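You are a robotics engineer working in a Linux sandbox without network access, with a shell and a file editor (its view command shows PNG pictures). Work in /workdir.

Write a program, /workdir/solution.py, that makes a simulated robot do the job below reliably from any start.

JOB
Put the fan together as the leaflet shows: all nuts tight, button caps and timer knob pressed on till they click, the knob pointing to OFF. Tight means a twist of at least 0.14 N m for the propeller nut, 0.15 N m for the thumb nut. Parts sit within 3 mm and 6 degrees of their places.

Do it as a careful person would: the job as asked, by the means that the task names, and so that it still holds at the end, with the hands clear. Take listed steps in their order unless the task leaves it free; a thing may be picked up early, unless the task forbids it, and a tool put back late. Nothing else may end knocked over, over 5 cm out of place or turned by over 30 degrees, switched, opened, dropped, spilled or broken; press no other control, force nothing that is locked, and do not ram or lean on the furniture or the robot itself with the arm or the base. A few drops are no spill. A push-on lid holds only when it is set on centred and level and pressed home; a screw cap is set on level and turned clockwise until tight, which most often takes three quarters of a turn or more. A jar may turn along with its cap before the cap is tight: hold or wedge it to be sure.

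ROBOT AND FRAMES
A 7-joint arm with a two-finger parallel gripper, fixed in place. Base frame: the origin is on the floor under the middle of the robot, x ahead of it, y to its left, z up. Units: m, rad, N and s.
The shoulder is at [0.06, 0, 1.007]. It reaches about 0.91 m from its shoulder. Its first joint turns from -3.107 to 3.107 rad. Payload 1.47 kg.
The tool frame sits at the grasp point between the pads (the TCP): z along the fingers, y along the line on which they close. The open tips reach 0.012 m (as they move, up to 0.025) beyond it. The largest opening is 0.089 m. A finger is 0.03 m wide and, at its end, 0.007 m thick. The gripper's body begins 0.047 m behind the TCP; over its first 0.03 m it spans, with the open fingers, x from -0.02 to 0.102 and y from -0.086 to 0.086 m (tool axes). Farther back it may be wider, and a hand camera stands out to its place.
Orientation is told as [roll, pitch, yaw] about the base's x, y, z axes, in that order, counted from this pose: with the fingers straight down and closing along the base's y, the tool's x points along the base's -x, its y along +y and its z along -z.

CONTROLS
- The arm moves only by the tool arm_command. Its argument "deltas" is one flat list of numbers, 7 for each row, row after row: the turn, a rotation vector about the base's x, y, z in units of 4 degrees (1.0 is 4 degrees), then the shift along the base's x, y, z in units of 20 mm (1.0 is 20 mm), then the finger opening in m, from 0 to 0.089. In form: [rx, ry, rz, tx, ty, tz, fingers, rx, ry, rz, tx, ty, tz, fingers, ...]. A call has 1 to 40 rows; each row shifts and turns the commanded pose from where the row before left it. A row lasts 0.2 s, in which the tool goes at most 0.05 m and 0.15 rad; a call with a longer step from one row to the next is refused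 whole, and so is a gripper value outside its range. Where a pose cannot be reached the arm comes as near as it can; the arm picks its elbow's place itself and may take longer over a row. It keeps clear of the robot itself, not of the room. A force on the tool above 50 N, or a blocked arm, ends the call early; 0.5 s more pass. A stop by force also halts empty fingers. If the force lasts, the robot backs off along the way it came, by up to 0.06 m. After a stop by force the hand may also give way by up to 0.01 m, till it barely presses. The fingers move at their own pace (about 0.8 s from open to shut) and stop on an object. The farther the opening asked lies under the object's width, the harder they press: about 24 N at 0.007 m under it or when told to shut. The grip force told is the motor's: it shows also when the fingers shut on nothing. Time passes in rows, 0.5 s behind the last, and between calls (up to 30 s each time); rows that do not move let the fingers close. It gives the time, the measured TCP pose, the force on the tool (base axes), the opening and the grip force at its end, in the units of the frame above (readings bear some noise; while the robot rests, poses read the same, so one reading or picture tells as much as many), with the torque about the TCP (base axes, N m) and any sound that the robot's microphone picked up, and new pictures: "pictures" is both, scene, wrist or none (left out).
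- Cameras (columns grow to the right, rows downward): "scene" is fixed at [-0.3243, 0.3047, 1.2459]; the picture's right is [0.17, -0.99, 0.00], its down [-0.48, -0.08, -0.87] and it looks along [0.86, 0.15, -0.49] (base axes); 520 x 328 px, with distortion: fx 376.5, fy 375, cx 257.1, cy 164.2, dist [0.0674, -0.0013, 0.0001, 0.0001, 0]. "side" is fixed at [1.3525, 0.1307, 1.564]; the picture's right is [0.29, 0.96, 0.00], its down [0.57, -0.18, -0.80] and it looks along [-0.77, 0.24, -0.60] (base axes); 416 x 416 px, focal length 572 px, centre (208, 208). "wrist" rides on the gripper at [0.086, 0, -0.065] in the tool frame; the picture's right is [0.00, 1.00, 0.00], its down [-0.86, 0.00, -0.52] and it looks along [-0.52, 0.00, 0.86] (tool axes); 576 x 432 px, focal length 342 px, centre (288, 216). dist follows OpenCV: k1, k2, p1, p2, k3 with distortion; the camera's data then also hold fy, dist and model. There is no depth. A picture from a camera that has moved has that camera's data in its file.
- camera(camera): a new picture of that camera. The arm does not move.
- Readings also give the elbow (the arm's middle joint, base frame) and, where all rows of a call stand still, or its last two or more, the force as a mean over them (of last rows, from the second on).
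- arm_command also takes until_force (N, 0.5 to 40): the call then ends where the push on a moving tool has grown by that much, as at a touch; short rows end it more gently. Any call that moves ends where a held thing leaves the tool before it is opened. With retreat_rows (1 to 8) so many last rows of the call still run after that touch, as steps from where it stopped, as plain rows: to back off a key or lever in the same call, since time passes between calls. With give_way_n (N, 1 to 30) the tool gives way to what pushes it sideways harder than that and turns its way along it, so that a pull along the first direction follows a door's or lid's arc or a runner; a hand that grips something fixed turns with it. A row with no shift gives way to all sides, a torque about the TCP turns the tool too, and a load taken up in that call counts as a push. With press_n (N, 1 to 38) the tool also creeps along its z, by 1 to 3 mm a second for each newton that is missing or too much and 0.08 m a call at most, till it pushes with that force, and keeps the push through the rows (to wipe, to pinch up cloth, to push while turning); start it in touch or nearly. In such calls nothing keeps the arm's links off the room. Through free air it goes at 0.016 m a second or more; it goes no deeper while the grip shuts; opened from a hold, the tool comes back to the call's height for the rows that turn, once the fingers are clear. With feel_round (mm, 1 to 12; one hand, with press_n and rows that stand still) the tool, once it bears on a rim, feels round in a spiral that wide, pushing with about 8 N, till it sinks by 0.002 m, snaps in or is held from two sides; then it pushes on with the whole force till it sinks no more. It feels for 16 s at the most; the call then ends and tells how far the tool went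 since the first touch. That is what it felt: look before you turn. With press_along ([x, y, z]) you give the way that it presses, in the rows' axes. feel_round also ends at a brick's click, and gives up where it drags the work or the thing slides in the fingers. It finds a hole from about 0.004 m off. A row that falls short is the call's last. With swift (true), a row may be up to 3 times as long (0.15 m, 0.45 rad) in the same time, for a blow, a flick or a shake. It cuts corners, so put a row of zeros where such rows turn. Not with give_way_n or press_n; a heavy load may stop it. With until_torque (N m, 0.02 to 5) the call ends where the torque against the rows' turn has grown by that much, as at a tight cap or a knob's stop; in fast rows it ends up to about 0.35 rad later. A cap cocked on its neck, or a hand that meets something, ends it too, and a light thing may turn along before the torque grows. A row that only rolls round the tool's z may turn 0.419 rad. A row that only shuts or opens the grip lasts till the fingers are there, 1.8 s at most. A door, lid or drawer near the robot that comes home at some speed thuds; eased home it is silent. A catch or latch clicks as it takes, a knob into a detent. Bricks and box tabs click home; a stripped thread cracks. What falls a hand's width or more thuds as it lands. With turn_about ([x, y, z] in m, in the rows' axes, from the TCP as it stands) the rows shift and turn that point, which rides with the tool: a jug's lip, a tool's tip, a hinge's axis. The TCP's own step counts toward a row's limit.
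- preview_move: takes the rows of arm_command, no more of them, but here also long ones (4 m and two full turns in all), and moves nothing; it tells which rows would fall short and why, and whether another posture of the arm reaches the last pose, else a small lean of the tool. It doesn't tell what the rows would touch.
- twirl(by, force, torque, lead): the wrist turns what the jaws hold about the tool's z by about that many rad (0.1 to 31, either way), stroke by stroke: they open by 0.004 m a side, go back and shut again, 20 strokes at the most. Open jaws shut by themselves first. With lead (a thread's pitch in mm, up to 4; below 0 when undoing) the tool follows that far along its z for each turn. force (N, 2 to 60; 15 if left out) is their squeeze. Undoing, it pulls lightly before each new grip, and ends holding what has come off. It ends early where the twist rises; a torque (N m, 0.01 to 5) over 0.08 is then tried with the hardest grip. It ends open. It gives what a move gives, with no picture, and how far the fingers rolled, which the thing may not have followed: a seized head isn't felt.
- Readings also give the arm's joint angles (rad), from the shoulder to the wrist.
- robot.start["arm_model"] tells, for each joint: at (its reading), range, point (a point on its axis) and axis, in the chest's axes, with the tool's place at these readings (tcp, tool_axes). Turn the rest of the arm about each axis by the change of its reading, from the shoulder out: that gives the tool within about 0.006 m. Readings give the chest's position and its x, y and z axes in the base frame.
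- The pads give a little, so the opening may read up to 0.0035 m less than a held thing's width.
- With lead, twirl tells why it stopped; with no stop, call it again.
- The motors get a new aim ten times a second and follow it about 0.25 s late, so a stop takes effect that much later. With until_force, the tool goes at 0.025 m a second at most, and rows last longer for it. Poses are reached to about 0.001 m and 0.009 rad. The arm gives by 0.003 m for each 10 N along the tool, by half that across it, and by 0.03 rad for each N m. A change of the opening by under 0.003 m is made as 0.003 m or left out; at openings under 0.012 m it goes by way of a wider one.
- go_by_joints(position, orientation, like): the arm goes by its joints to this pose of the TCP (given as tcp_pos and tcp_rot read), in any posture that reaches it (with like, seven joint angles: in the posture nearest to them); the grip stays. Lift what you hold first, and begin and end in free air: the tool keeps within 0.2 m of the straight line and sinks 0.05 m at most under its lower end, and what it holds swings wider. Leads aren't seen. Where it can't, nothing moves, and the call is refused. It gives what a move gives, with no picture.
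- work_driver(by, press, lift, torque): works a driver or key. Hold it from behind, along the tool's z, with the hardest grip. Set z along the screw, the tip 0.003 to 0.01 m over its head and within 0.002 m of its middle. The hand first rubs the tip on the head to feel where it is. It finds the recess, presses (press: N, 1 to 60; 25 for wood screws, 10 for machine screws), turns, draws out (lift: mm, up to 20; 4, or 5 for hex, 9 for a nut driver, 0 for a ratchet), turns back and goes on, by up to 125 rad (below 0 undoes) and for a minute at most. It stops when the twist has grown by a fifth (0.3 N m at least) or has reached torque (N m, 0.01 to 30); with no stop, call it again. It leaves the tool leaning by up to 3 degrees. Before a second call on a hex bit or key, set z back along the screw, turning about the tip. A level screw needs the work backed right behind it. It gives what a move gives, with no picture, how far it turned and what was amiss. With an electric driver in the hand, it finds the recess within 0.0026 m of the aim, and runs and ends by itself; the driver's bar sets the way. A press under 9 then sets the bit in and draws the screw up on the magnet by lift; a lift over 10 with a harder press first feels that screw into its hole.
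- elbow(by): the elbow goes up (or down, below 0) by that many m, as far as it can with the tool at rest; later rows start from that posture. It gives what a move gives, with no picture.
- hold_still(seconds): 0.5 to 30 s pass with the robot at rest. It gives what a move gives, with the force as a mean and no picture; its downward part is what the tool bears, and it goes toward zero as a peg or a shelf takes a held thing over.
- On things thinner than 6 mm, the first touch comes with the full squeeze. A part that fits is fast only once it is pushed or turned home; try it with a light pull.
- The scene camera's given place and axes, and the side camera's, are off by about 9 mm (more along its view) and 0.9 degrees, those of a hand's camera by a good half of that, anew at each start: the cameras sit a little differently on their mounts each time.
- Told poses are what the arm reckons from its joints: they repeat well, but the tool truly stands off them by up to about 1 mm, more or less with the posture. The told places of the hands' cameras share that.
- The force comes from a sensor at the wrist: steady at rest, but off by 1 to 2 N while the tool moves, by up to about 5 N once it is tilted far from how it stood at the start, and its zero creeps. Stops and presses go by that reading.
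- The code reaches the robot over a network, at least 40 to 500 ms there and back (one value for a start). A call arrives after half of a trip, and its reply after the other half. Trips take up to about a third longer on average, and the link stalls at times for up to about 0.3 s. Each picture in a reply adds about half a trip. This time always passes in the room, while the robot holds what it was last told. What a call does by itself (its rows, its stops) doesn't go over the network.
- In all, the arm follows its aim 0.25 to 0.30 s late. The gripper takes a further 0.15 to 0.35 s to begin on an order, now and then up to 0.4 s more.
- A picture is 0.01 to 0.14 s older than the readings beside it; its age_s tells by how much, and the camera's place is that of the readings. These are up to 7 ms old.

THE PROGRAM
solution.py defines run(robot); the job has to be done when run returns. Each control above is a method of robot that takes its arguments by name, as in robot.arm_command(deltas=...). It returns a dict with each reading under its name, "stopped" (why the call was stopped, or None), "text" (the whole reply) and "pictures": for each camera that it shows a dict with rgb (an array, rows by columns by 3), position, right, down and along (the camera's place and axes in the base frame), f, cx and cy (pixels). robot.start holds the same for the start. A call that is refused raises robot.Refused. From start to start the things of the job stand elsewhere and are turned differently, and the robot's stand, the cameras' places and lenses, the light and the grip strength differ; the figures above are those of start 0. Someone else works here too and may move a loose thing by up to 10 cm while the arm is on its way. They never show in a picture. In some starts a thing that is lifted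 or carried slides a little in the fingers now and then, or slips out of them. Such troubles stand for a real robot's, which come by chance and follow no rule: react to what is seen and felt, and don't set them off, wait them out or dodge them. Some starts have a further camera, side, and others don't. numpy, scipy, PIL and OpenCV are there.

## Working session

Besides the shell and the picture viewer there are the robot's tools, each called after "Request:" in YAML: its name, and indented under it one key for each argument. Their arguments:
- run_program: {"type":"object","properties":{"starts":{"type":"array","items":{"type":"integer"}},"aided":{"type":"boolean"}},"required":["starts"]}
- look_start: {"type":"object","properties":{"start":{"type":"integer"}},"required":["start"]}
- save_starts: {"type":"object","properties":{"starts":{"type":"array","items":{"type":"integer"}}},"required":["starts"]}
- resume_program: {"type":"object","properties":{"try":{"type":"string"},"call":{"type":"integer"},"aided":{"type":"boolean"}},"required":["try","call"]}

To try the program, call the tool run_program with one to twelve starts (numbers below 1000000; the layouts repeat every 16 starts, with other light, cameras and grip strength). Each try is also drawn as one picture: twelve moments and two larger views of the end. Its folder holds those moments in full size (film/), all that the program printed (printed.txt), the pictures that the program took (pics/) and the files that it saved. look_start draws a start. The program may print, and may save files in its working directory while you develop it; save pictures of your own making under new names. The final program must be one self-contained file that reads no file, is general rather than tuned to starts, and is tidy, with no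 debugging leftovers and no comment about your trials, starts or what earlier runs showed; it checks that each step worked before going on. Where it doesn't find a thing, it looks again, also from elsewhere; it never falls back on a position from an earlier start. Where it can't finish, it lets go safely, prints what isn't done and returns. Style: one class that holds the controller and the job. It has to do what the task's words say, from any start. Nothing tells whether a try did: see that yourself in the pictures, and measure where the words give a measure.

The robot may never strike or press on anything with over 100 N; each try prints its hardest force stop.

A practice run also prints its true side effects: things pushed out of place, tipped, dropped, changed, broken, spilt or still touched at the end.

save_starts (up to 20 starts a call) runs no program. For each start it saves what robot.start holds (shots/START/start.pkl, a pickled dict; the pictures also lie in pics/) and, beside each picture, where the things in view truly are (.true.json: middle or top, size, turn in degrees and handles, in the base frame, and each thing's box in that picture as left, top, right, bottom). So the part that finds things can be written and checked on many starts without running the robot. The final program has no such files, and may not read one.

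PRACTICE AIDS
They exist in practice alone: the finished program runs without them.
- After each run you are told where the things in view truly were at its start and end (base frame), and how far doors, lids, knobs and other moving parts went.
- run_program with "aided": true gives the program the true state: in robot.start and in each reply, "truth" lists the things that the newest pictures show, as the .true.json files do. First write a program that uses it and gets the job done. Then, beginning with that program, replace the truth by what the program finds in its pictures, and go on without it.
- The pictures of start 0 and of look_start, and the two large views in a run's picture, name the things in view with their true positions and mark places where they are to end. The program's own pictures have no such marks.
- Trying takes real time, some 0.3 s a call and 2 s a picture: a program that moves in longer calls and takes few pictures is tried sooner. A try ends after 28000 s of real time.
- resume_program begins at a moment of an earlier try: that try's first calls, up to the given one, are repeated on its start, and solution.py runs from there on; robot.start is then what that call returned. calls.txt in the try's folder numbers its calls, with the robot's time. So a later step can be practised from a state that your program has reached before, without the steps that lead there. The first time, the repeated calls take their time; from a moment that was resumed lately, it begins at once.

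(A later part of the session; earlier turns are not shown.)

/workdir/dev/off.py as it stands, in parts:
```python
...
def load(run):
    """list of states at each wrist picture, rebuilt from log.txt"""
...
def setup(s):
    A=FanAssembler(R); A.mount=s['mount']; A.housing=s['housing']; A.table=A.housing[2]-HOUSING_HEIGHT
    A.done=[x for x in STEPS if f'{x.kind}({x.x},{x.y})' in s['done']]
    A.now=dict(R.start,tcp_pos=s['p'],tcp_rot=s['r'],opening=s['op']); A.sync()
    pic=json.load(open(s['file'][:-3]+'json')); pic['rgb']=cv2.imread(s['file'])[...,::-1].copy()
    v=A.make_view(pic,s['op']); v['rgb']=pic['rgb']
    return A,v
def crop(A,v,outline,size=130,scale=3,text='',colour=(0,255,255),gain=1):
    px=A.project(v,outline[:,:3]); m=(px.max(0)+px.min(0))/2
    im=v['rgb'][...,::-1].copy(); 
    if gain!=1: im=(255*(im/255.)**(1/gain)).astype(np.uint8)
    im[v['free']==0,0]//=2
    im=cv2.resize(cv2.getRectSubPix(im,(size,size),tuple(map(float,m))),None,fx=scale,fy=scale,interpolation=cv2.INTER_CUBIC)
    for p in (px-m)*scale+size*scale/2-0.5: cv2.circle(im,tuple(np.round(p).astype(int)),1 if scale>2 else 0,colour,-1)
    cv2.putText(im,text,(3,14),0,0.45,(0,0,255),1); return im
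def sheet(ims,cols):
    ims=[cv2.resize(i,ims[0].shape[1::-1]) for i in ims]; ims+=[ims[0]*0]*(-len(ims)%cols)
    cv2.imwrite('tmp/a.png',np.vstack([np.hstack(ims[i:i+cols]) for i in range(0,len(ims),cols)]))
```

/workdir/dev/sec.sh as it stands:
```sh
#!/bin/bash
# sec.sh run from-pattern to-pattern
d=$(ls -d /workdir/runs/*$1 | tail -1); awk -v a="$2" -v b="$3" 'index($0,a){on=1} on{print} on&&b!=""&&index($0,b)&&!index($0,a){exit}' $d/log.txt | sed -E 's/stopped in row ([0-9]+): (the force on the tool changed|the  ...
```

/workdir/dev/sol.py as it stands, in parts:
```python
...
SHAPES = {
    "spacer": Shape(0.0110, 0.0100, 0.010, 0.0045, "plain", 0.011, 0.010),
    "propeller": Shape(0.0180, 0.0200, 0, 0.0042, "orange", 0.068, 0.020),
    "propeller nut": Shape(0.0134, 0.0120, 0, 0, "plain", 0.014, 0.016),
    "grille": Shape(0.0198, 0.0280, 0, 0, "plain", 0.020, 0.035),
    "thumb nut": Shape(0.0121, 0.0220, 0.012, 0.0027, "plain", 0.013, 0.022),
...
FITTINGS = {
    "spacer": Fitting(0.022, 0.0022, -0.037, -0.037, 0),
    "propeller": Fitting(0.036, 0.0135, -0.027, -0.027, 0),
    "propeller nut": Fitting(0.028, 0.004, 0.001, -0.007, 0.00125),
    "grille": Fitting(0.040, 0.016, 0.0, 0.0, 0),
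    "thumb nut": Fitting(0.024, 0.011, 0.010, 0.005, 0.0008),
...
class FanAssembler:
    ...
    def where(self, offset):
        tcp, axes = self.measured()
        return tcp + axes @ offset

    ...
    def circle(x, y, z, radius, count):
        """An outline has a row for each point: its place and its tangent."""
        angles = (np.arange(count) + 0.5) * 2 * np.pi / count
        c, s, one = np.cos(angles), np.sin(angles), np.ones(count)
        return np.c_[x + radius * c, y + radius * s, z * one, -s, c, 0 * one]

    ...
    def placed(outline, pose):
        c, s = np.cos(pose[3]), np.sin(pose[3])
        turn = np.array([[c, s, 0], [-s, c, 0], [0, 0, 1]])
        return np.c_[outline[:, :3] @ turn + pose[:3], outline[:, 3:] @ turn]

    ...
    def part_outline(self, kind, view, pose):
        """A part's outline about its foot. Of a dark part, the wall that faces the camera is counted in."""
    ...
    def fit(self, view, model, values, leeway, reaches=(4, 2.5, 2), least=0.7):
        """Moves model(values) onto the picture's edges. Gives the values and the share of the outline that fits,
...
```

```bash
cd /workdir && dev/sec.sh 028_start16 "do_step ['blue cap" "xxxx" 215
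```

```text
>> do_step [blue cap(0.116,-0.068)] t 898.8
  #326 902.7 10  p [0.47, 0.4649, 0.9161] r [0.0, 0.002, -2.895] F [0.4, -0.4, -0.3] T 0.0 op 0.0314 0.0  
<< still_there [{kind: blue cap, pose: [0.4686, 0.4646, 0.7404, -0.0], score: 7.8542}] True TRUTH [0.469, 0.465] z 0.74 yaw 134.0 tilt 0 shares [0.4, 0.96, 0.54, 0.94, 0.29]
  #328 909.2 4 {until_force: 4} p [0.4682, 0.4646, 0.8049] r [0.0, 0.002, -2.894] F [0.5, -0.8, 0.0] T 0.0 op 0.0314 0.0  
<< descend  -0.0005 
<< seen_close [{kind: blue cap, pose: [0.4684, 0.4644, 0.7404, -0.0], score: 7.8542}] True TRUTH [0.469, 0.465] z 0.74 yaw 134.0 tilt 0 shares [0.96, 0.54, 0.94, 0.29, 0.9]
  #330 912.2 2 {until_force: 4} p [0.4684, 0.4646, 0.7705] r [0.0, 0.002, -2.894] F [0.2, -0.8, -0.3] T 0.0 op 0.0314 0.1  
<< descend  0.0001 
  #331 914.1 2  p [0.4684, 0.4645, 0.7707] r [0.0, 0.002, -2.885] F [0.4, -0.7, -0.1] T 0.0 op 0.0189 20.7  
  #332 915.9 4  p [0.4684, 0.4641, 0.9158] r [0.0, 0.002, -2.885] F [0.0, -0.4, 0.2] T 0.0 op 0.0189 20.7  
<< pick  None {kind: blue cap, offset: [-0.0001, -0.0, -0.0303], lean: 0.0, turn: -0.2494}
  #333 919.2 11  p [0.4008, 0.4935, 0.916] r [0.0, 0.0, -1.67] F [0.2, -0.8, -0.4] T 0.01 op 0.0189 20.6  
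<< measure_load  None {kind: blue cap, offset: [-0.0008, -0.0004, -0.0303], lean: 0.0, turn: -0.2494} foot [0.4012, 0.4927, 0.8857] yaw 70.0 TRUTH [0.401, 0.493] z 0.885 yaw -156.0 tilt 0 shares [0.95, 1.0, 0.55, 0.
<< track_housing  True [0.2852, 0.5624, 0.8059, -0.0023] mount  TRUTH [0.312, 0.562] z 0.74 yaw 0.0 tilt 0 shares [0.55, 0.3, 0.4, 0.73, 0.73]
  #335 923.2 3 {until_force: 4} p [0.4001, 0.495, 0.8623] r [0.0, 0.0, -1.679] F [0.4, -0.5, -0.1] T 0.0 op 0.0189 21.2  
<< descend  0.0001 
  #336 924.7 3  p [0.4001, 0.495, 0.8622] r [0.0, 0.0, -1.679] F [0.3, -0.5, -0.3] T 0.01 op 0.0189 20.3  
  #337 927.0 2 {until_force: 4} p [0.401, 0.4946, 0.8407] r [0.0, 0.0, -1.679] F [0.4, -0.6, 1.0] T 0.01 op 0.0189 20.5 STOP r2 the force on the tool changed
<< descend  0.0015 
  #338 929.6 8 {press_n: 16} p [0.401, 0.4949, 0.8382] r [0.002, 0.002, -1.677] F [-4.8, -7.9, 15.1] T 0.03 op 0.0189 20.5  heard: snap
  #339 932.1 2  p [0.401, 0.495, 0.8381] r [0.002, 0.0, -1.679] F [0.2, -0.4, -0.1] T 0.0 op 0.0307 0.1  
  #340 933.5 2  p [0.4012, 0.4954, 0.901] r [-0.005, 0.0, -1.67] F [0.4, -0.5, 0.1] T -0.01 op 0.0307 0.1  
  #341 935.4 5  p [0.4053, 0.4997, 0.9208] r [-0.005, 0.099, -2.169] F [0.2, -0.4, -0.2] T 0.01 op 0.0307 0.0  
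  #342 936.7 2  p [0.4051, 0.4997, 0.9207] r [-0.005, 0.099, -2.169] F [0.3, -0.5, -0.2] T 0.01 op 0.0307 0.0  
  #343 938.0 2  p [0.4051, 0.4997, 0.9208] r [-0.005, 0.099, -2.169] F [0.2, -0.4, -0.2] T 0.01 op 0.0307 0.2  
<< track_housing  True [0.285, 0.562, 0.8059, -0.0021] mount  TRUTH [0.312, 0.562] z 0.74 yaw 0.0 tilt 0 shares [0.4, 0.73, 0.73, 0.77, 0.77]
<< height_on_place  0.0035 TRUTH [0.401, 0.494] z 0.809 yaw -157.0 tilt 0 shares [0.77, 0.92, 0.92, 0.92, 0.29]
<< do_step  None 
>> do_step [white cap(0.116,-0.033)] t 938.0
  #345 942.7 14  p [0.144, 0.4824, 0.9156] r [0.005, -0.002, -0.546] F [0.1, -0.6, -0.3] T 0.0 op 0.0307 0.0  
<< still_there [{kind: white cap, pose: [0.1436, 0.483, 0.7404, -0.0], score: 5.0}] True TRUTH [0.143, 0.483] z 0.74 yaw 65.0 tilt 0 shares [0.31, 0.46, 0.28, 1.0, 0.19]
  #347 949.6 4 {until_force: 4} p [0.1438, 0.4827, 0.8051] r [-0.004, -0.002, -0.548] F [0.3, 0.0, 0.0] T 0.0 op 0.0307 0.1  
<< descend  -0.0003 
<< seen_close [{kind: white cap, pose: [0.1436, 0.4832, 0.7404, -0.0], score: 5.0}] True TRUTH [0.143, 0.483] z 0.74 yaw 65.0 tilt 0 shares [0.46, 0.28, 1.0, 0.19, 0.96]
  #349 952.7 2 {until_force: 4} p [0.1433, 0.4838, 0.7707] r [-0.003, -0.004, -0.539] F [0.1, -0.4, 0.3] T 0.0 op 0.0307 0.1  
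<< descend  0.0003 
  #350 954.3 2  p [0.1433, 0.4836, 0.771] r [0.005, -0.002, -0.539] F [0.3, -0.4, 0.8] T 0.0 op 0.0189 23.3  
  #351 956.0 4  p [0.1434, 0.4829, 0.916] r [0.002, 0.0, -0.537] F [0.7, -0.2, 0.3] T 0.0 op 0.0189 23.5  
<< pick  None {kind: white cap, offset: [-0.0004, 0.0, -0.0306], lean: 0.0, turn: -2.5994}
  #352 959.3 12  p [0.4009, 0.5293, 0.9161] r [0.004, 0.0, -1.839] F [0.1, 0.1, -0.4] T 0.0 op 0.0189 23.3  
<< measure_load  None {kind: white cap, offset: [-0.0007, -0.0007, -0.0306], lean: -0.0, turn: -2.5994} foot [0.4015, 0.5284, 0.8855] yaw -74.3 TRUTH [0.401, 0.529] z 0.885 yaw -9.0 tilt 0 shares [1.0, 1.0, 1.0, 0.4
<< track_housing  True [0.2851, 0.5624, 0.8059, -0.0031] mount  TRUTH [0.312, 0.562] z 0.74 yaw 0.0 tilt 0 shares [1.0, 0.46, 0.27, 0.72, 0.72]
  #354 963.3 3 {until_force: 4} p [0.4004, 0.5301, 0.8624] r [-0.005, 0.0, -1.848] F [0.1, -0.7, -0.4] T 0.0 op 0.0189 22.8  
<< descend  -0.0001 
  #355 964.7 3  p [0.4004, 0.5301, 0.8627] r [-0.005, 0.002, -1.848] F [0.0, -0.8, -0.3] T -0.01 op 0.0189 22.8  
  #356 967.0 2 {until_force: 4} p [0.4005, 0.5297, 0.8412] r [0.004, 0.0, -1.84] F [0.0, -0.6, 0.4] T 0.01 op 0.0189 23.2 STOP r2 the force on the tool changed
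<< descend  0.0017 
  #357 969.7 8 {press_n: 16} p [0.4006, 0.5298, 0.8401] r [0.002, 0.002, -1.84] F [-5.0, -8.4, 16.4] T 0.0 op 0.0189 22.6  heard: snap
  #358 971.8 2  p [0.4007, 0.5299, 0.8395] r [0.002, 0.0, -1.84] F [0.4, -0.5, 0.2] T 0.0 op 0.0307 0.1  
  #359 973.1 2  p [0.4005, 0.5294, 0.8982] r [0.002, -0.002, -1.84] F [0.2, -0.7, -0.9] T 0.0 op 0.0307 0.0  
  #360 974.8 4  p [0.4048, 0.5349, 0.9198] r [-0.002, 0.1, -2.143] F [-0.1, -0.5, -0.1] T 0.01 op 0.0307 0.0  
  #361 976.0 2  p [0.4049, 0.5348, 0.9196] r [-0.002, 0.098, -2.143] F [0.0, -0.4, -0.1] T 0.01 op 0.0307 0.1  
  #362 977.3 2  p [0.4049, 0.5348, 0.9196] r [-0.002, 0.098, -2.143] F [-0.1, -0.5, 0.0] T 0.01 op 0.0307 0.0  
<< track_housing  True [0.2849, 0.5621, 0.8059, -0.001] mount  TRUTH [0.312, 0.562] z 0.74 yaw 0.0 tilt 0 shares [0.27, 0.72, 0.72, 0.75, 0.75]
<< height_on_place  0.0036 TRUTH [0.401, 0.529] z 0.809 yaw -9.0 tilt 0 shares [0.75, 0.98, 0.98, 0.98, 0.17]
<< do_step  None 
>> do_step [red cap(0.116,0.002)] t 977.3
  #364 980.4 6  p [0.2573, 0.3684, 0.9156] r [0.003, 0.003, -2.065] F [0.1, -0.6, 0.0] T 0.01 op 0.0307 0.1  
<< still_there [{kind: red cap, pose: [0.2579, 0.3693, 0.7404, -0.0], score: 7.8958}] True TRUTH [0.257, 0.37] z 0.74 yaw -173.0 tilt 0 shares [0.98, 0.98, 0.98, 0.17, 0.96]
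  #366 986.8 4 {until_force: 4} p [0.2583, 0.3694, 0.8053] r [-0.003, -0.009, -2.064] F [-0.2, -0.3, 0.2] T 0.0 op 0.0307 0.1  
<< descend  -0.0001 
<< seen_close [{kind: red cap, pose: [0.2573, 0.3689, 0.7404, -0.0], score: 7.8958}] True TRUTH [0.257, 0.37] z 0.74 yaw -173.0 tilt 0 shares [0.98, 0.98, 0.17, 0.96, 0.96]
  #368 989.8 2 {until_force: 4} p [0.2566, 0.3692, 0.7703] r [0.003, 0.002, -2.065] F [0.1, -0.4, 0.0] T 0.01 op 0.0307 0.0  
<< descend  -0.0001 
  #369 991.7 2  p [0.2566, 0.3692, 0.7704] r [0.003, 0.002, -2.065] F [0.1, -0.4, 0.1] T 0.01 op 0.0189 22.9  
  #370 993.4 4  p [0.2569, 0.3683, 0.9157] r [0.003, 0.002, -2.065] F [0.6, -0.6, 0.1] T -0.01 op 0.0189 23.4  
<< pick  None {kind: red cap, offset: [0.0, -0.0, -0.03], lean: 0.0, turn: -1.0787}
  #371 995.9 7  p [0.4006, 0.564, 0.916] r [0.0, 0.009, -1.815] F [0.1, -0.3, 0.3] T 0.02 op 0.0189 23.4  
<< measure_load  None {kind: red cap, offset: [0.0007, -0.0002, -0.0301], lean: -0.0, turn: -1.0787} foot [0.401, 0.5649, 0.886] yaw 14.2 TRUTH [0.401, 0.565] z 0.885 yaw -158.0 tilt 0 shares [1.0, 0.36, 1.0, 0.46, 
<< track_housing  True [0.2847, 0.5622, 0.8059, -0.0012] mount  TRUTH [0.312, 0.562] z 0.74 yaw 0.0 tilt 0 shares [1.0, 0.46, 0.33, 0.73, 0.73]
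  #373 999.9 3 {until_force: 4} p [0.4, 0.5635, 0.8616] r [-0.002, 0.0, -1.815] F [0.2, -0.4, -0.1] T -0.01 op 0.0189 23.4  
<< descend  -0.0003 
  #374 1001.3 3  p [0.4, 0.5634, 0.862] r [-0.002, 0.0, -1.815] F [0.2, -0.5, -0.1] T 0.0 op 0.0189 23.1  
  #375 1003.6 2 {until_force: 4} p [0.4004, 0.5634, 0.8406] r [0.007, -0.002, -1.815] F [0.0, -0.5, 0.3] T 0.01 op 0.0189 23.2 STOP r2 the force on the tool changed
<< descend  0.0017 
  #376 1006.3 8 {press_n: 16} p [0.4005, 0.5641, 0.839] r [0.005, 0.002, -1.812] F [-4.4, -5.9, 14.8] T 0.02 op 0.0189 23.2  heard: snap
  #377 1008.8 2  p [0.4004, 0.5641, 0.8389] r [0.004, 0.002, -1.812] F [0.4, -0.3, -0.2] T 0.0 op 0.0307 0.0  
  #378 1010.2 2  p [0.4002, 0.5633, 0.9002] r [0.002, -0.005, -1.812] F [-0.3, -0.5, -0.4] T 0.0 op 0.0307 0.2  
  #379 1011.9 4  p [0.4042, 0.5693, 0.919] r [-0.005, 0.095, -2.117] F [-0.2, -0.5, 0.0] T 0.0 op 0.0307 0.0  
  #380 1013.2 2  p [0.4043, 0.5693, 0.919] r [-0.005, 0.095, -2.115] F [-0.2, -0.6, 0.0] T 0.01 op 0.0307 0.1  
  #381 1014.4 2  p [0.4043, 0.5693, 0.919] r [-0.005, 0.095, -2.115] F [-0.2, -0.6, -0.1] T 0.01 op 0.0307 0.1  
<< track_housing  True [0.2847, 0.5618, 0.8059, 0.001] mount  TRUTH [0.312, 0.562] z 0.74 yaw 0.0 tilt 0 shares [0.33, 0.73, 0.73, 0.7, 0.7]
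<< height_on_place  0.0038 TRUTH [0.401, 0.564] z 0.809 yaw -160.0 tilt 0 shares [0.7, 0.75, 0.75, 0.25, 0.25]
<< do_step  None 
>> do_step [knob(0.116,0.052)] t 1014.4
  #383 1017.5 6  p [0.4384, 0.381, 0.9152] r [0.004, 0.0, -2.346] F [0.2, -0.7, -0.3] T 0.0 op 0.0448 0.0  
<< pointer  [3.0303, 3.3589] 
<< pointer  [-2.8287, 3.2964] 
<< still_there [{kind: knob, pose: [0.4389, 0.3818, 0.7404, 0.0], score: 9.4196}] True TRUTH [0.438, 0.382] z 0.74 yaw 83.0 tilt 0 shares [0.75, 0.25, 0.25, 0.94, 0.27]
  #385 1023.9 4 {until_force: 4} p [0.4382, 0.3825, 0.805] r [0.004, -0.002, -2.355] F [0.2, -0.7, -0.2] T 0.01 op 0.0448 0.0  
<< descend  0.0002 
<< pointer  [3.1048, 5.2498] 
<< seen_close [{kind: knob, pose: [0.4392, 0.3823, 0.7404, 0.0], score: 9.4196}] True TRUTH [0.438, 0.382] z 0.74 yaw 83.0 tilt 0 shares [0.25, 0.25, 0.94, 0.27, 0.62]
  #387 1027.0 2 {until_force: 4} p [0.4396, 0.3817, 0.7698] r [-0.002, 0.002, -2.353] F [-0.1, -0.5, 0.2] T 0.01 op 0.0448 0.0  
<< descend  -0.0 
  #388 1029.4 2  p [0.4397, 0.382, 0.7702] r [0.0, 0.002, -2.353] F [-0.3, -0.6, 2.6] T 0.0 op 0.0326 27.8  
  #389 1031.2 4  p [0.4392, 0.3821, 0.9156] r [-0.002, 0.002, -2.353] F [0.1, -0.6, -0.1] T 0.01 op 0.0326 27.3  
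<< pick  None {kind: knob, offset: [-0.0002, 0.0, -0.0298], lean: 0.0, turn: -0.7892}
  #390 1034.9 14  p [0.4006, 0.6132, 0.9145] r [-0.007, 0.002, 2.311] F [0.1, -0.1, -0.4] T -0.01 op 0.0326 27.3  
<< measure_load  None {kind: knob, offset: [-0.0012, -0.0003, -0.0298], lean: -0.0, turn: -0.7892} foot [0.3997, 0.614, 0.8846] yaw -92.8 TRUTH [0.4, 0.614] z 0.885 yaw -10.0 tilt 0 shares [0.58, 0.56, 0.5, 0.29, 0.
<< track_housing  True [0.2843, 0.562, 0.8059, -0.0003] mount  TRUTH [0.312, 0.562] z 0.74 yaw 0.0 tilt 0 shares [0.5, 0.29, 0.19, 0.73, 0.73]
  #392 1038.8 3 {until_force: 4} p [0.4016, 0.6135, 0.861] r [0.005, -0.004, 2.304] F [0.1, -0.3, -0.4] T 0.01 op 0.0326 27.4  
<< descend  -0.0007 
  #393 1040.3 3  p [0.4018, 0.6135, 0.8615] r [0.003, -0.004, 2.304] F [0.3, -0.3, 0.1] T 0.01 op 0.0326 27.7  
  #394 1042.3 2 {until_force: 4} p [0.4011, 0.6139, 0.8404] r [-0.002, 0.003, 2.304] F [0.4, 0.1, 1.7] T 0.0 op 0.0326 27.1  
<< descend  0.0017 
  #395 1044.1 2  p [0.4009, 0.6138, 0.8392] r [0.0, 0.005, 2.304] F [0.2, -0.5, 0.0] T 0.01 op 0.0448 0.0  
<< pointer  [1.4508, 3.9358] 
  #397 1047.7 4  p [0.4007, 0.6141, 0.8408] r [0.002, 0.002, 2.697] F [1.7, -0.5, -0.3] T 0.0 op 0.0323 27.5  
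  #398 1048.8 1  p [0.4008, 0.6141, 0.8408] r [-0.003, -0.003, 2.815] F [2.1, 2.3, 0.2] T 0.0 op 0.0323 27.4  
  #399 1050.4 2  p [0.4008, 0.6142, 0.8408] r [0.004, -0.005, 2.815] F [0.0, -0.2, 0.0] T 0.01 op 0.0454 0.1  
<< pointer  [1.6665, 5.9011] 
  #401 1053.4 4  p [0.4003, 0.6141, 0.8404] r [-0.007, 0.003, 2.806] F [1.4, 1.9, 0.7] T 0.0 op 0.0323 22.7  
  #402 1055.0 1  p [0.4003, 0.614, 0.8404] r [-0.005, 0.005, 2.712] F [1.8, 2.6, 0.3] T 0.01 op 0.0323 27.8  
  #403 1056.9 2  p [0.4, 0.6132, 0.8402] r [-0.005, 0.005, 2.712] F [0.0, -0.3, -0.1] T 0.0 op 0.0451 0.0  
<< pointer  [1.4858, 5.7447] 
  #405 1060.3 4  p [0.4002, 0.6143, 0.8401] r [0.004, -0.003, 2.71] F [0.2, -0.3, 0.4] T 0.01 op 0.0323 27.6  
  #406 1061.4 1  p [0.4002, 0.6143, 0.8401] r [0.004, -0.004, 2.8] F [-0.1, -0.7, 0.0] T 0.0 op 0.0323 27.5  
  #407 1063.1 2  p [0.4001, 0.6144, 0.8401] r [0.004, -0.004, 2.798] F [0.0, -0.7, 0.0] T 0.01 op 0.0451 0.1  
<< pointer  [1.6349, 5.5297] 
  #409 1066.3 4  p [0.4002, 0.6139, 0.8407] r [-0.005, 0.005, 2.789] F [0.4, -0.4, 2.3] T 0.0 op 0.0323 27.7  
  #410 1067.3 1  p [0.4005, 0.6138, 0.8407] r [-0.005, 0.007, 2.725] F [0.9, -0.7, 2.2] T 0.01 op 0.0323 27.6  
  #411 1069.0 2  p [0.4003, 0.6136, 0.8395] r [-0.005, -0.002, 2.724] F [0.0, 0.0, -0.1] T 0.0 op 0.0454 0.0  
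<< pointer  [1.5504, 6.3847] 
  #413 1070.8 2  p [0.4004, 0.6137, 0.8397] r [-0.005, -0.002, 2.724] F [0.1, 0.0, -0.1] T 0.01 op 0.0454 0.0  
>> click_home [knob(0.116,0.052), 0.0] t 1070.8
  #414 1072.7 1  p [0.4002, 0.6139, 0.8693] r [0.003, -0.002, 2.724] F [0.2, -0.6, 0.1] T 0.01 op 0.0454 0.0  
  #415 1075.6 3  p [0.4001, 0.6139, 0.869] r [0.004, 0.005, 2.724] F [0.3, -0.6, -0.2] T 0.0 op 0.0 21.8  
  #416 1077.7 2 {until_force: 4} p [0.4, 0.6139, 0.8526] r [-0.003, 0.005, 2.725] F [0.1, 0.0, 0.9] T 0.01 op 0.0 22.0 STOP r2 the force on the tool changed
<< descend  0.0025 
  #417 1080.2 8 {press_n: 26} p [0.4005, 0.6141, 0.8512] r [-0.014, 0.005, 2.726] F [-6.0, -11.0, 25.5] T 0.07 op 0.0 22.2  heard: snap
  #418 1081.7 2  p [0.4004, 0.6138, 0.8893] r [0.01, 0.005, 2.726] F [-0.2, -0.1, -0.5] T 0.01 op 0.0 21.8  
<< click_home  None 
  #419 1085.2 13  p [0.4035, 0.619, 0.9139] r [0.009, 0.108, -2.077] F [0.1, -0.3, 0.0] T 0.01 op 0.0 22.0  
  #420 1086.5 2  p [0.4033, 0.6191, 0.9137] r [0.009, 0.108, -2.078] F [0.1, -0.3, 0.0] T 0.01 op 0.0 22.1  
  #421 1087.8 2  p [0.4033, 0.6191, 0.9137] r [0.009, 0.108, -2.078] F [0.1, -0.3, 0.0] T 0.01 op 0.0 21.7  
<< track_housing  True [0.2848, 0.5618, 0.8059, 0.0015] mount  TRUTH [0.312, 0.562] z 0.74 yaw 0.0 tilt 0 shares [0.65, 0.71, 0.62, 0.6, 0.6]
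<< pointer  [1.4406, 3.202] 
<< pointer  [1.44, 3.2077] 
<< pointer  [1.3351, 2.7515] 
<< pointer  [1.3266, 2.7099] 
<< height_on_place  0.0025 TRUTH [0.4, 0.614] z 0.809 yaw -9.0 tilt 0 shares [0.6, 0.81, 0.79, 0.28, 0.36]
<< do_step  None 
```

```bash
cd /workdir && cat > tmp/v.py <<'EOF'
exec(open('dev/off.py').read())
ims=[]
for run in ['028_start16','028_start17','028_start18','028_start24']:
    S=load(run)
    for n,s in S.items():
        if 'measure_load' in s['next'] and s['load']['kind']=='thumb nut':
            A,v=setup(s); L=s['load']; foot=A.where(np.array(L['offset']))
            o=A.placed(A.part_outline('thumb nut',v,np.r_[foot,0]),np.r_[foot,0])
            ims.append(crop(A,v,o,size=120,scale=2,text=f'{run[4:]} {n} {s["next"][:2]} {L["lean"]}',gain=1.6))
            print(run,n,L['offset'],s['next'][15:300])
sheet(ims,6)
EOF
python tmp/v.py
```

```text
028_start16 145 [-0.0002, 0.0, -0.0357]  the thumb nut does not lie straight in the fingers
028_start16 159 [-0.0003, 0.0, -0.0354]   None {'kind': 'thumb nut', 'offset': [-0.0001, 0.0005, -0.0354], 'lean': 0.0, 'turn': -1.405} foot [0.2153, 0.489, 0.8847] yaw 129.6 TRUTH [0.215, 0.49] z 0.884 yaw -127.0 tilt 0 shares [0.5, 0.38, 0.48, 0.3, 0.19]
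028_start16 195 [0.0, 0.0, -0.0359]   None {'kind': 'thumb nut', 'offset': [-0.0006, 0.0008, -0.036], 'lean': 0.0, 'turn': -1.4489} foot [0.356, 0.6339, 0.8848] yaw 119.6 TRUTH [0.355, 0.634] z 0.885 yaw -49.0 tilt 0 shares [0.52, 0.59, 0.1, 0.14, 0.1]
028_start16 237 [0.0, -0.0, -0.0356]   None {'kind': 'thumb nut', 'offset': [-0.0018, 0.0001, -0.0356], 'lean': 0.0, 'turn': -1.0352} foot [0.3571, 0.4909, 0.8854] yaw 137.2 TRUTH [0.355, 0.491] z 0.886 yaw -51.0 tilt 1 shares [0.47, 0.54, 0.23, 0.52, 0.21]
028_start16 275 [0.0, -0.0, -0.0364]   None {'kind': 'thumb nut', 'offset': [0.0011, 0.0003, -0.0364], 'lean': 0.0, 'turn': -1.3397} foot [0.2146, 0.6307, 0.8853] yaw 136.8 TRUTH [0.215, 0.631] z 0.885 yaw 59.0 tilt 0 shares [0.51, 0.47, 0.47, 0.16, 0.15]
028_start17 146 [0.0001, -0.0, -0.0364]  the thumb nut does not lie straight in the fingers
028_start17 160 [0.0005, -0.0, -0.0359]  the thumb nut does not lie straight in the fingers
028_start18 127 [0.0, -0.0, -0.0356]   None {'kind': 'thumb nut', 'offset': [0.0015, 0.0002, -0.0356], 'lean': 0.0, 'turn': -1.4166} foot [0.1624, 0.4931, 0.8855] yaw 134.3 TRUTH [0.163, 0.494] z 0.885 yaw -68.0 tilt 0 shares [0.51, 0.26, 0.51, 0.15, 0.28]
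028_start18 167 [0.0001, 0.0, -0.0362]   None {'kind': 'thumb nut', 'offset': [0.0001, 0.0002, -0.0362], 'lean': 0.0, 'turn': -2.9784} foot [0.3066, 0.6356, 0.8848] yaw 35.6 TRUTH [0.307, 0.636] z 0.884 yaw 137.0 tilt 1 shares [0.49, 0.51, 0.16, 0.18, 0.21]
028_start18 208 [-0.0005, 0.0, -0.0361]  the thumb nut does not lie straight in the fingers
028_start18 222 [-0.0006, -0.0, -0.0351]   None {'kind': 'thumb nut', 'offset': [-0.0025, 0.0003, -0.0351], 'lean': -0.0, 'turn': -1.3124} foot [0.305, 0.4954, 0.8844] yaw 126.3 TRUTH [0.302, 0.495] z 0.887 yaw 44.0 tilt 0 shares [0.57, 0.55, 0.4, 0.18, 0.3]
028_start18 264 [0.0001, 0.0, -0.0358]   None {'kind': 'thumb nut', 'offset': [0.0016, -0.0004, -0.0358], 'lean': 0.0, 'turn': -1.1406} foot [0.1648, 0.6356, 0.885] yaw 152.6 TRUTH [0.166, 0.636] z 0.884 yaw 147.0 tilt 0 shares [0.54, 0.34, 0.52, 0.15, 0.12]
028_start24 131 [-0.0003, -0.0, -0.0356]  the thumb nut does not lie straight in the fingers
028_start24 145 [0.0004, -0.0, -0.0364]   None {'kind': 'thumb nut', 'offset': [0.0012, -0.0, -0.0364], 'lean': 0.0, 'turn': -0.5289} foot [0.2623, 0.5445, 0.8861] yaw 176.7 TRUTH [0.262, 0.545] z 0.885 yaw -148.0 tilt 0 shares [0.48, 0.16, 0.5, 0.2, 0.2]
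028_start24 183 [-0.0134, -0.0, -0.0374]   None {'kind': 'thumb nut', 'offset': [-0.0129, -0.0001, -0.0377], 'lean': 0.44, 'turn': -0.972} foot [0.406, 0.6864, 0.8854] yaw 58.9 TRUTH [0.405, 0.687] z 0.885 yaw -123.0 tilt 1 shares [0.54, 0.31, 0.54, 0.17, 0.25]
028_start24 248 [-0.0004, -0.0, -0.0361]  the thumb nut does not lie straight in the fingers
028_start24 262 [0.0, -0.0, -0.036]  the thumb nut does not lie straight in the fingers
```

View /workdir/tmp/a.png

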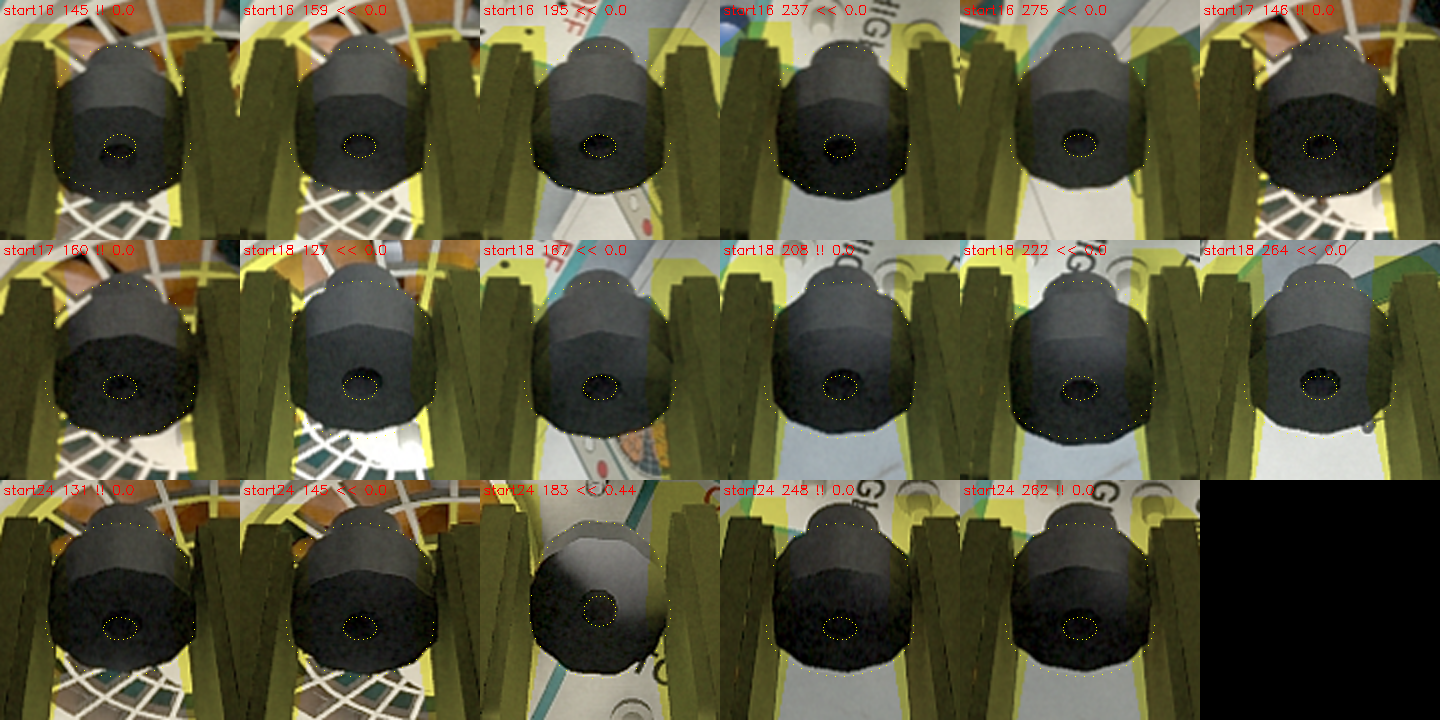

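```bash
cd /workdir && cat > tmp/v.py <<'EOF'
exec(open('dev/off.py').read())
ims=[];X=[]
def arc(A,r,z,d,lim,n):
    c=A.circle(0,0,z,r,n); k=(c[:,:2]@d)/r>lim; return c[k]
for run in ['028_start16','028_start17','028_start18','028_start24']:
    S=load(run)
    for n,s in S.items():
        if 'measure_load' in s['next'] and s['load']['kind']=='thumb nut' and s['load']['lean']==0:
            A,v=setup(s); L=s['load']; foot=A.where(np.array(L['offset']))
            d=(v['origin']-foot)[:2]; d/=np.linalg.norm(d)
            def model(x):
                o=np.vstack([A.circle(0,0,0.022,x[2],48),A.circle(0,0,0.022,x[3],24),arc(A,x[2],x[4],d,-9,48)[arc(A,0.012,0,d,-9,48)[:,:2]@d/0.012>0.3],arc(A,x[5],0,d,-9,32)[arc(A,1,0,d,-9,32)[:,:2]@d>0.4]])
                o[:,:3]+=foot+[x[0],x[1],0]; return o
            x,q=A.fit(v,model,(0,0,0.0118,0.003,0.012,0.0075),(0.002,0.002,0.0005,0.0005,0.002,0.002),(6,4,2.5,2),0.4)
            X.append(x); print(run,n,x*1000,round(q,2))
            ims.append(crop(A,v,model(x),size=120,scale=3,text=f'{run[4:]} {n} {q:.2f}',gain=1.6))
print(np.median(X,0)*1000)
sheet(ims[:12],4)
EOF
python tmp/v.py
```

```text
028_start16 145 [ 2.4447  1.0423 12.1223  3.2499  6.8236  7.4372] 0.69
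028_start16 159 [-0.115  -0.0722 12.0195  3.2186 11.8741  6.7906] 0.84
028_start16 195 [ 0.4466 -0.1246 12.1126  3.2649 11.6587  6.8795] 0.9
028_start16 237 [ 1.2591  0.7745 12.3116  3.2532 11.7388  7.0216] 0.75
028_start16 275 [-0.7339 -0.4394 11.9969  3.2036 11.9137  6.842 ] 0.92
028_start17 146 [-0.0966  0.9852 12.033   3.1115 12.1801  6.8128] 0.67
028_start17 160 [-0.0858  1.1149 11.9863  3.2118 11.985   6.8028] 0.83
028_start18 127 [-1.3664 -0.4584 12.0013  3.2093 11.7773  6.9765] 0.93
028_start18 167 [ 0.0293  0.3089 11.9873  3.1997 11.5716  7.1114] 0.89
028_start18 208 [-1.037   0.135  12.0288  3.285  11.8288  7.053 ] 0.85
028_start18 222 [ 1.2508  0.6761 12.424   3.2861 11.6854  7.5178] 0.81
028_start18 264 [-1.0418 -0.6724 11.9723  3.1932 11.6871  6.9017] 0.95
028_start24 131 [-1.3672 -0.1703 12.1705  3.2407 11.6972  7.0196] 0.88
028_start24 145 [-0.942   0.3873 12.1603  3.2725 11.6703  7.0158] 0.82
028_start24 248 [-1.3797  0.022  12.1333  3.1997 11.6302  7.0152] 0.65
028_start24 262 [-1.5502 -0.2514 12.1077  3.2282 11.7866  6.9011] 0.72
[-0.4244  0.0785 12.0703  3.2234 11.718   6.9958]
```

View /workdir/tmp/a.png

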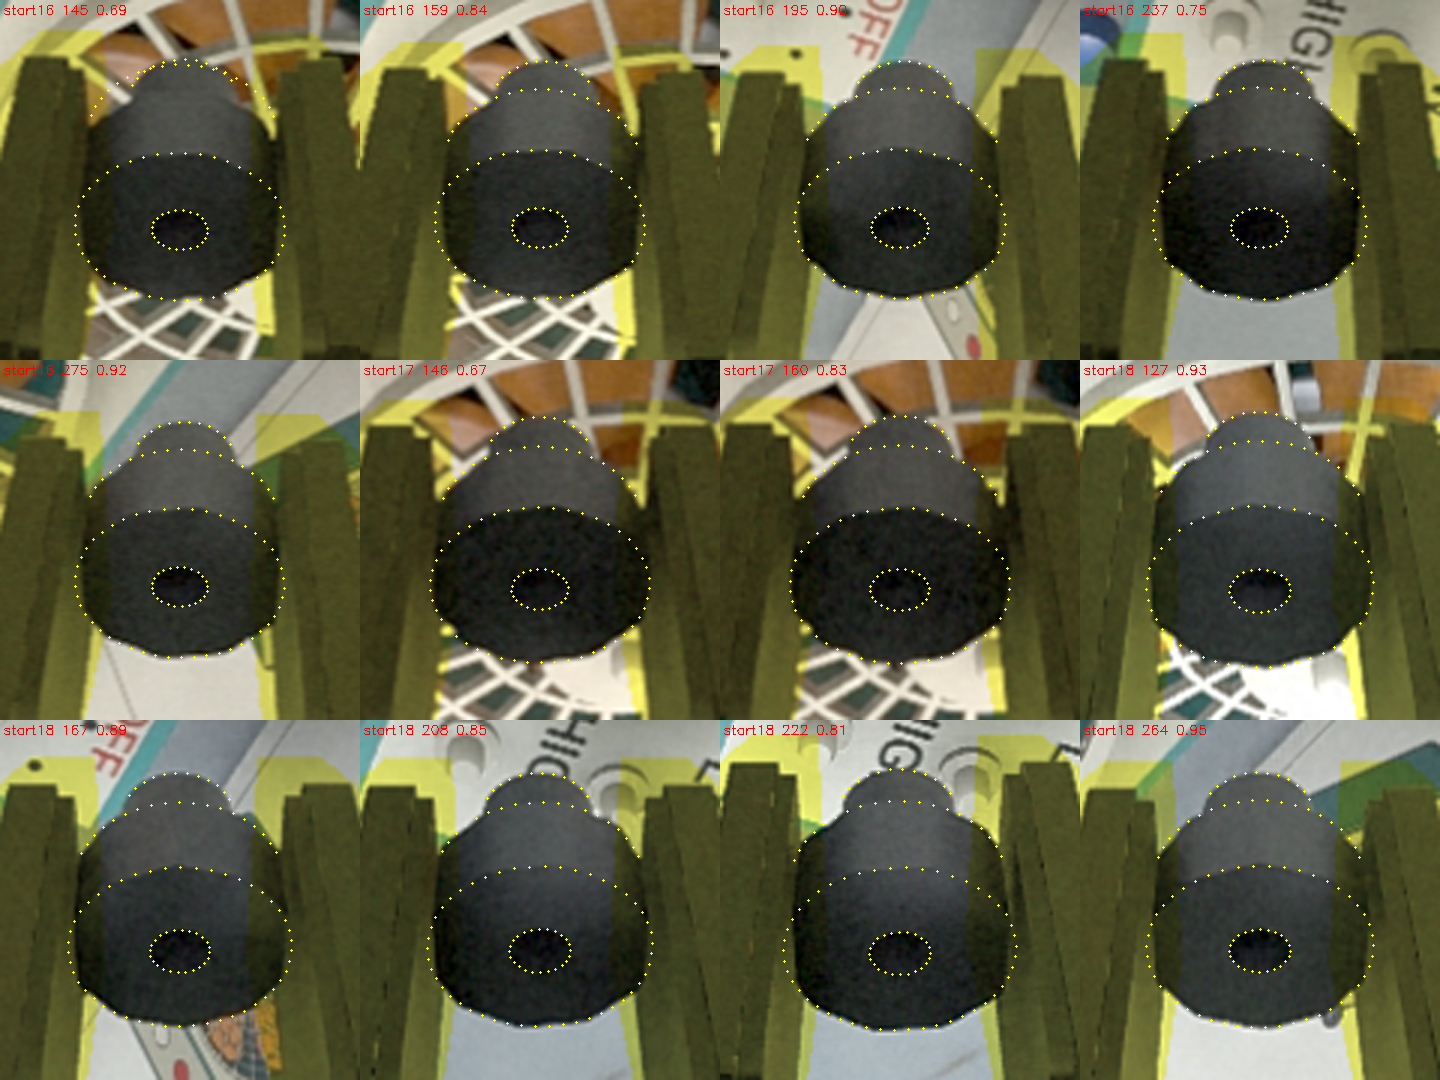

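```bash
cd /workdir && cat > tmp/v.py <<'EOF'
exec(open('dev/off.py').read())
import collections
ims=[];X=collections.defaultdict(list)
def arc(A,r,z,d,lim,n):
    c=A.circle(0,0,z,1,n); k=(c[:,:2]@d)>lim; return A.circle(0,0,z,r,n)[k]
for run in ['028_start16','028_start18','028_start24','028_start17']:
    S=load(run)
    for n,s in S.items():
        if 'measure_load' in s['next'] and s['load']['kind'] not in('thumb nut','grille'):
            A,v=setup(s); L=s['load']; k=L['kind']; sh=SHAPES[k]; foot=A.where(np.array(L['offset']))
            d=(v['origin']-foot)[:2]; d/=np.linalg.norm(d)
            def model(x):
                o=np.vstack([A.circle(0,0,sh.top,x[2],48),arc(A,x[4],x[5],d,0.3,48)]+([A.circle(0,0,sh.top,x[3],24)] if sh.bore else []))
                o[:,:3]+=foot+[x[0],x[1],0]; return o
            x,q=max((A.fit(v,model,(*(d*e),sh.radius,sh.bore,FITTINGS[k].width/2,0.0 if k!='propeller' else 0.012),(0.002,0.002,0.0005,0.0005,0.0003,0.002),(6,4,2.5,2),0.4) for e in(0,-0.002,0.002)),key=lambda r:r[1])
            X[k].append(x); print(run,n,k,x*1000,round(q,2))
            if run<'028_start17' or '18' in run: ims.append(crop(A,v,model(x),size=150,scale=2,text=f'{run[4:]} {n} {q:.2f}',gain=1.6))
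for k in X: print(k,np.median(X[k],0)*1000)
sheet(ims[:15],5)
EOF
python tmp/v.py
```

```text
028_start16 35 spacer [ 0.764  -1.1053 10.9255  4.5509 10.9943 -0.023 ] 0.85
028_start16 52 propeller [ 0.5778 -0.7052 17.8706  4.4003 18.0384 11.1225] 0.84
028_start16 85 propeller nut [ 0.3234 -0.365  13.3629  0.     13.958   0.366 ] 0.95
028_start16 334 blue cap [ 0.3462 -0.7226  9.4919  0.      9.5086 -0.5169] 1.0
028_start16 353 white cap [ 0.635  -0.4676  9.4427  0.      9.5193 -0.1798] 0.94
028_start16 372 red cap [ 0.2757  0.5756  9.2881  0.      9.4984 -0.2189] 1.0
028_start16 391 knob [-0.2931 -0.0429 16.2798  0.     16.3867  1.3324] 0.98
028_start18 35 spacer [-0.3009 -0.2773 10.9254  4.5479 10.9832 -0.1171] 0.84
028_start18 52 propeller [-0.077   0.6008 18.0104  4.4837 18.0443 11.7995] 0.86
028_start18 68 propeller nut [-0.6211 -0.0673 13.3473  0.     13.9811  0.6281] 1.0
028_start18 306 blue cap [-0.7531 -0.2575  9.4842  0.      9.5241 -0.7308] 1.0
028_start18 325 white cap [-0.1874  0.8827  9.4974  0.      9.5105 -0.151 ] 1.0
028_start18 344 red cap [-0.0822  0.4513  9.4118  0.      9.5148 -0.5896] 0.97
028_start18 363 knob [-0.4717 -0.1082 16.2725  0.     16.3781  1.3037] 0.95
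028_start24 35 spacer [-1.0862 -0.7863 11.0348  4.5382 11.0089 -0.3425] 0.74
028_start24 52 propeller [ 0.3206  0.7137 17.8899  4.4847 17.6289 19.0446] 1.0
028_start24 68 propeller nut [-1.0778  0.0179 13.3977  0.     13.9794  0.3925] 0.95
028_start17 39 spacer [-0.002  -0.0611 10.9346  4.5607 11.0009 -0.1021] 0.69
028_start17 66 propeller [ 0.0199  0.4424 18.0355  4.4392 17.5908 16.0193] 0.85
028_start17 82 propeller nut [ 0.4966  1.1311 13.3089  0.     13.9717  0.6391] 0.85
spacer [-0.1515 -0.5318 10.93    4.5494 10.9976 -0.1096]
propeller [ 0.1702  0.5216 17.9501  4.4615 17.8336 13.9094]
propeller nut [-0.1489 -0.0247 13.3551  0.     13.9755  0.5103]
blue cap [-0.2034 -0.49    9.488   0.      9.5164 -0.6238]
white cap [ 0.2238  0.2076  9.4701  0.      9.5149 -0.1654]
red cap [ 0.0967  0.5134  9.3499  0.      9.5066 -0.4043]
knob [-0.3824 -0.0756 16.2762  0.     16.3824  1.318 ]
```

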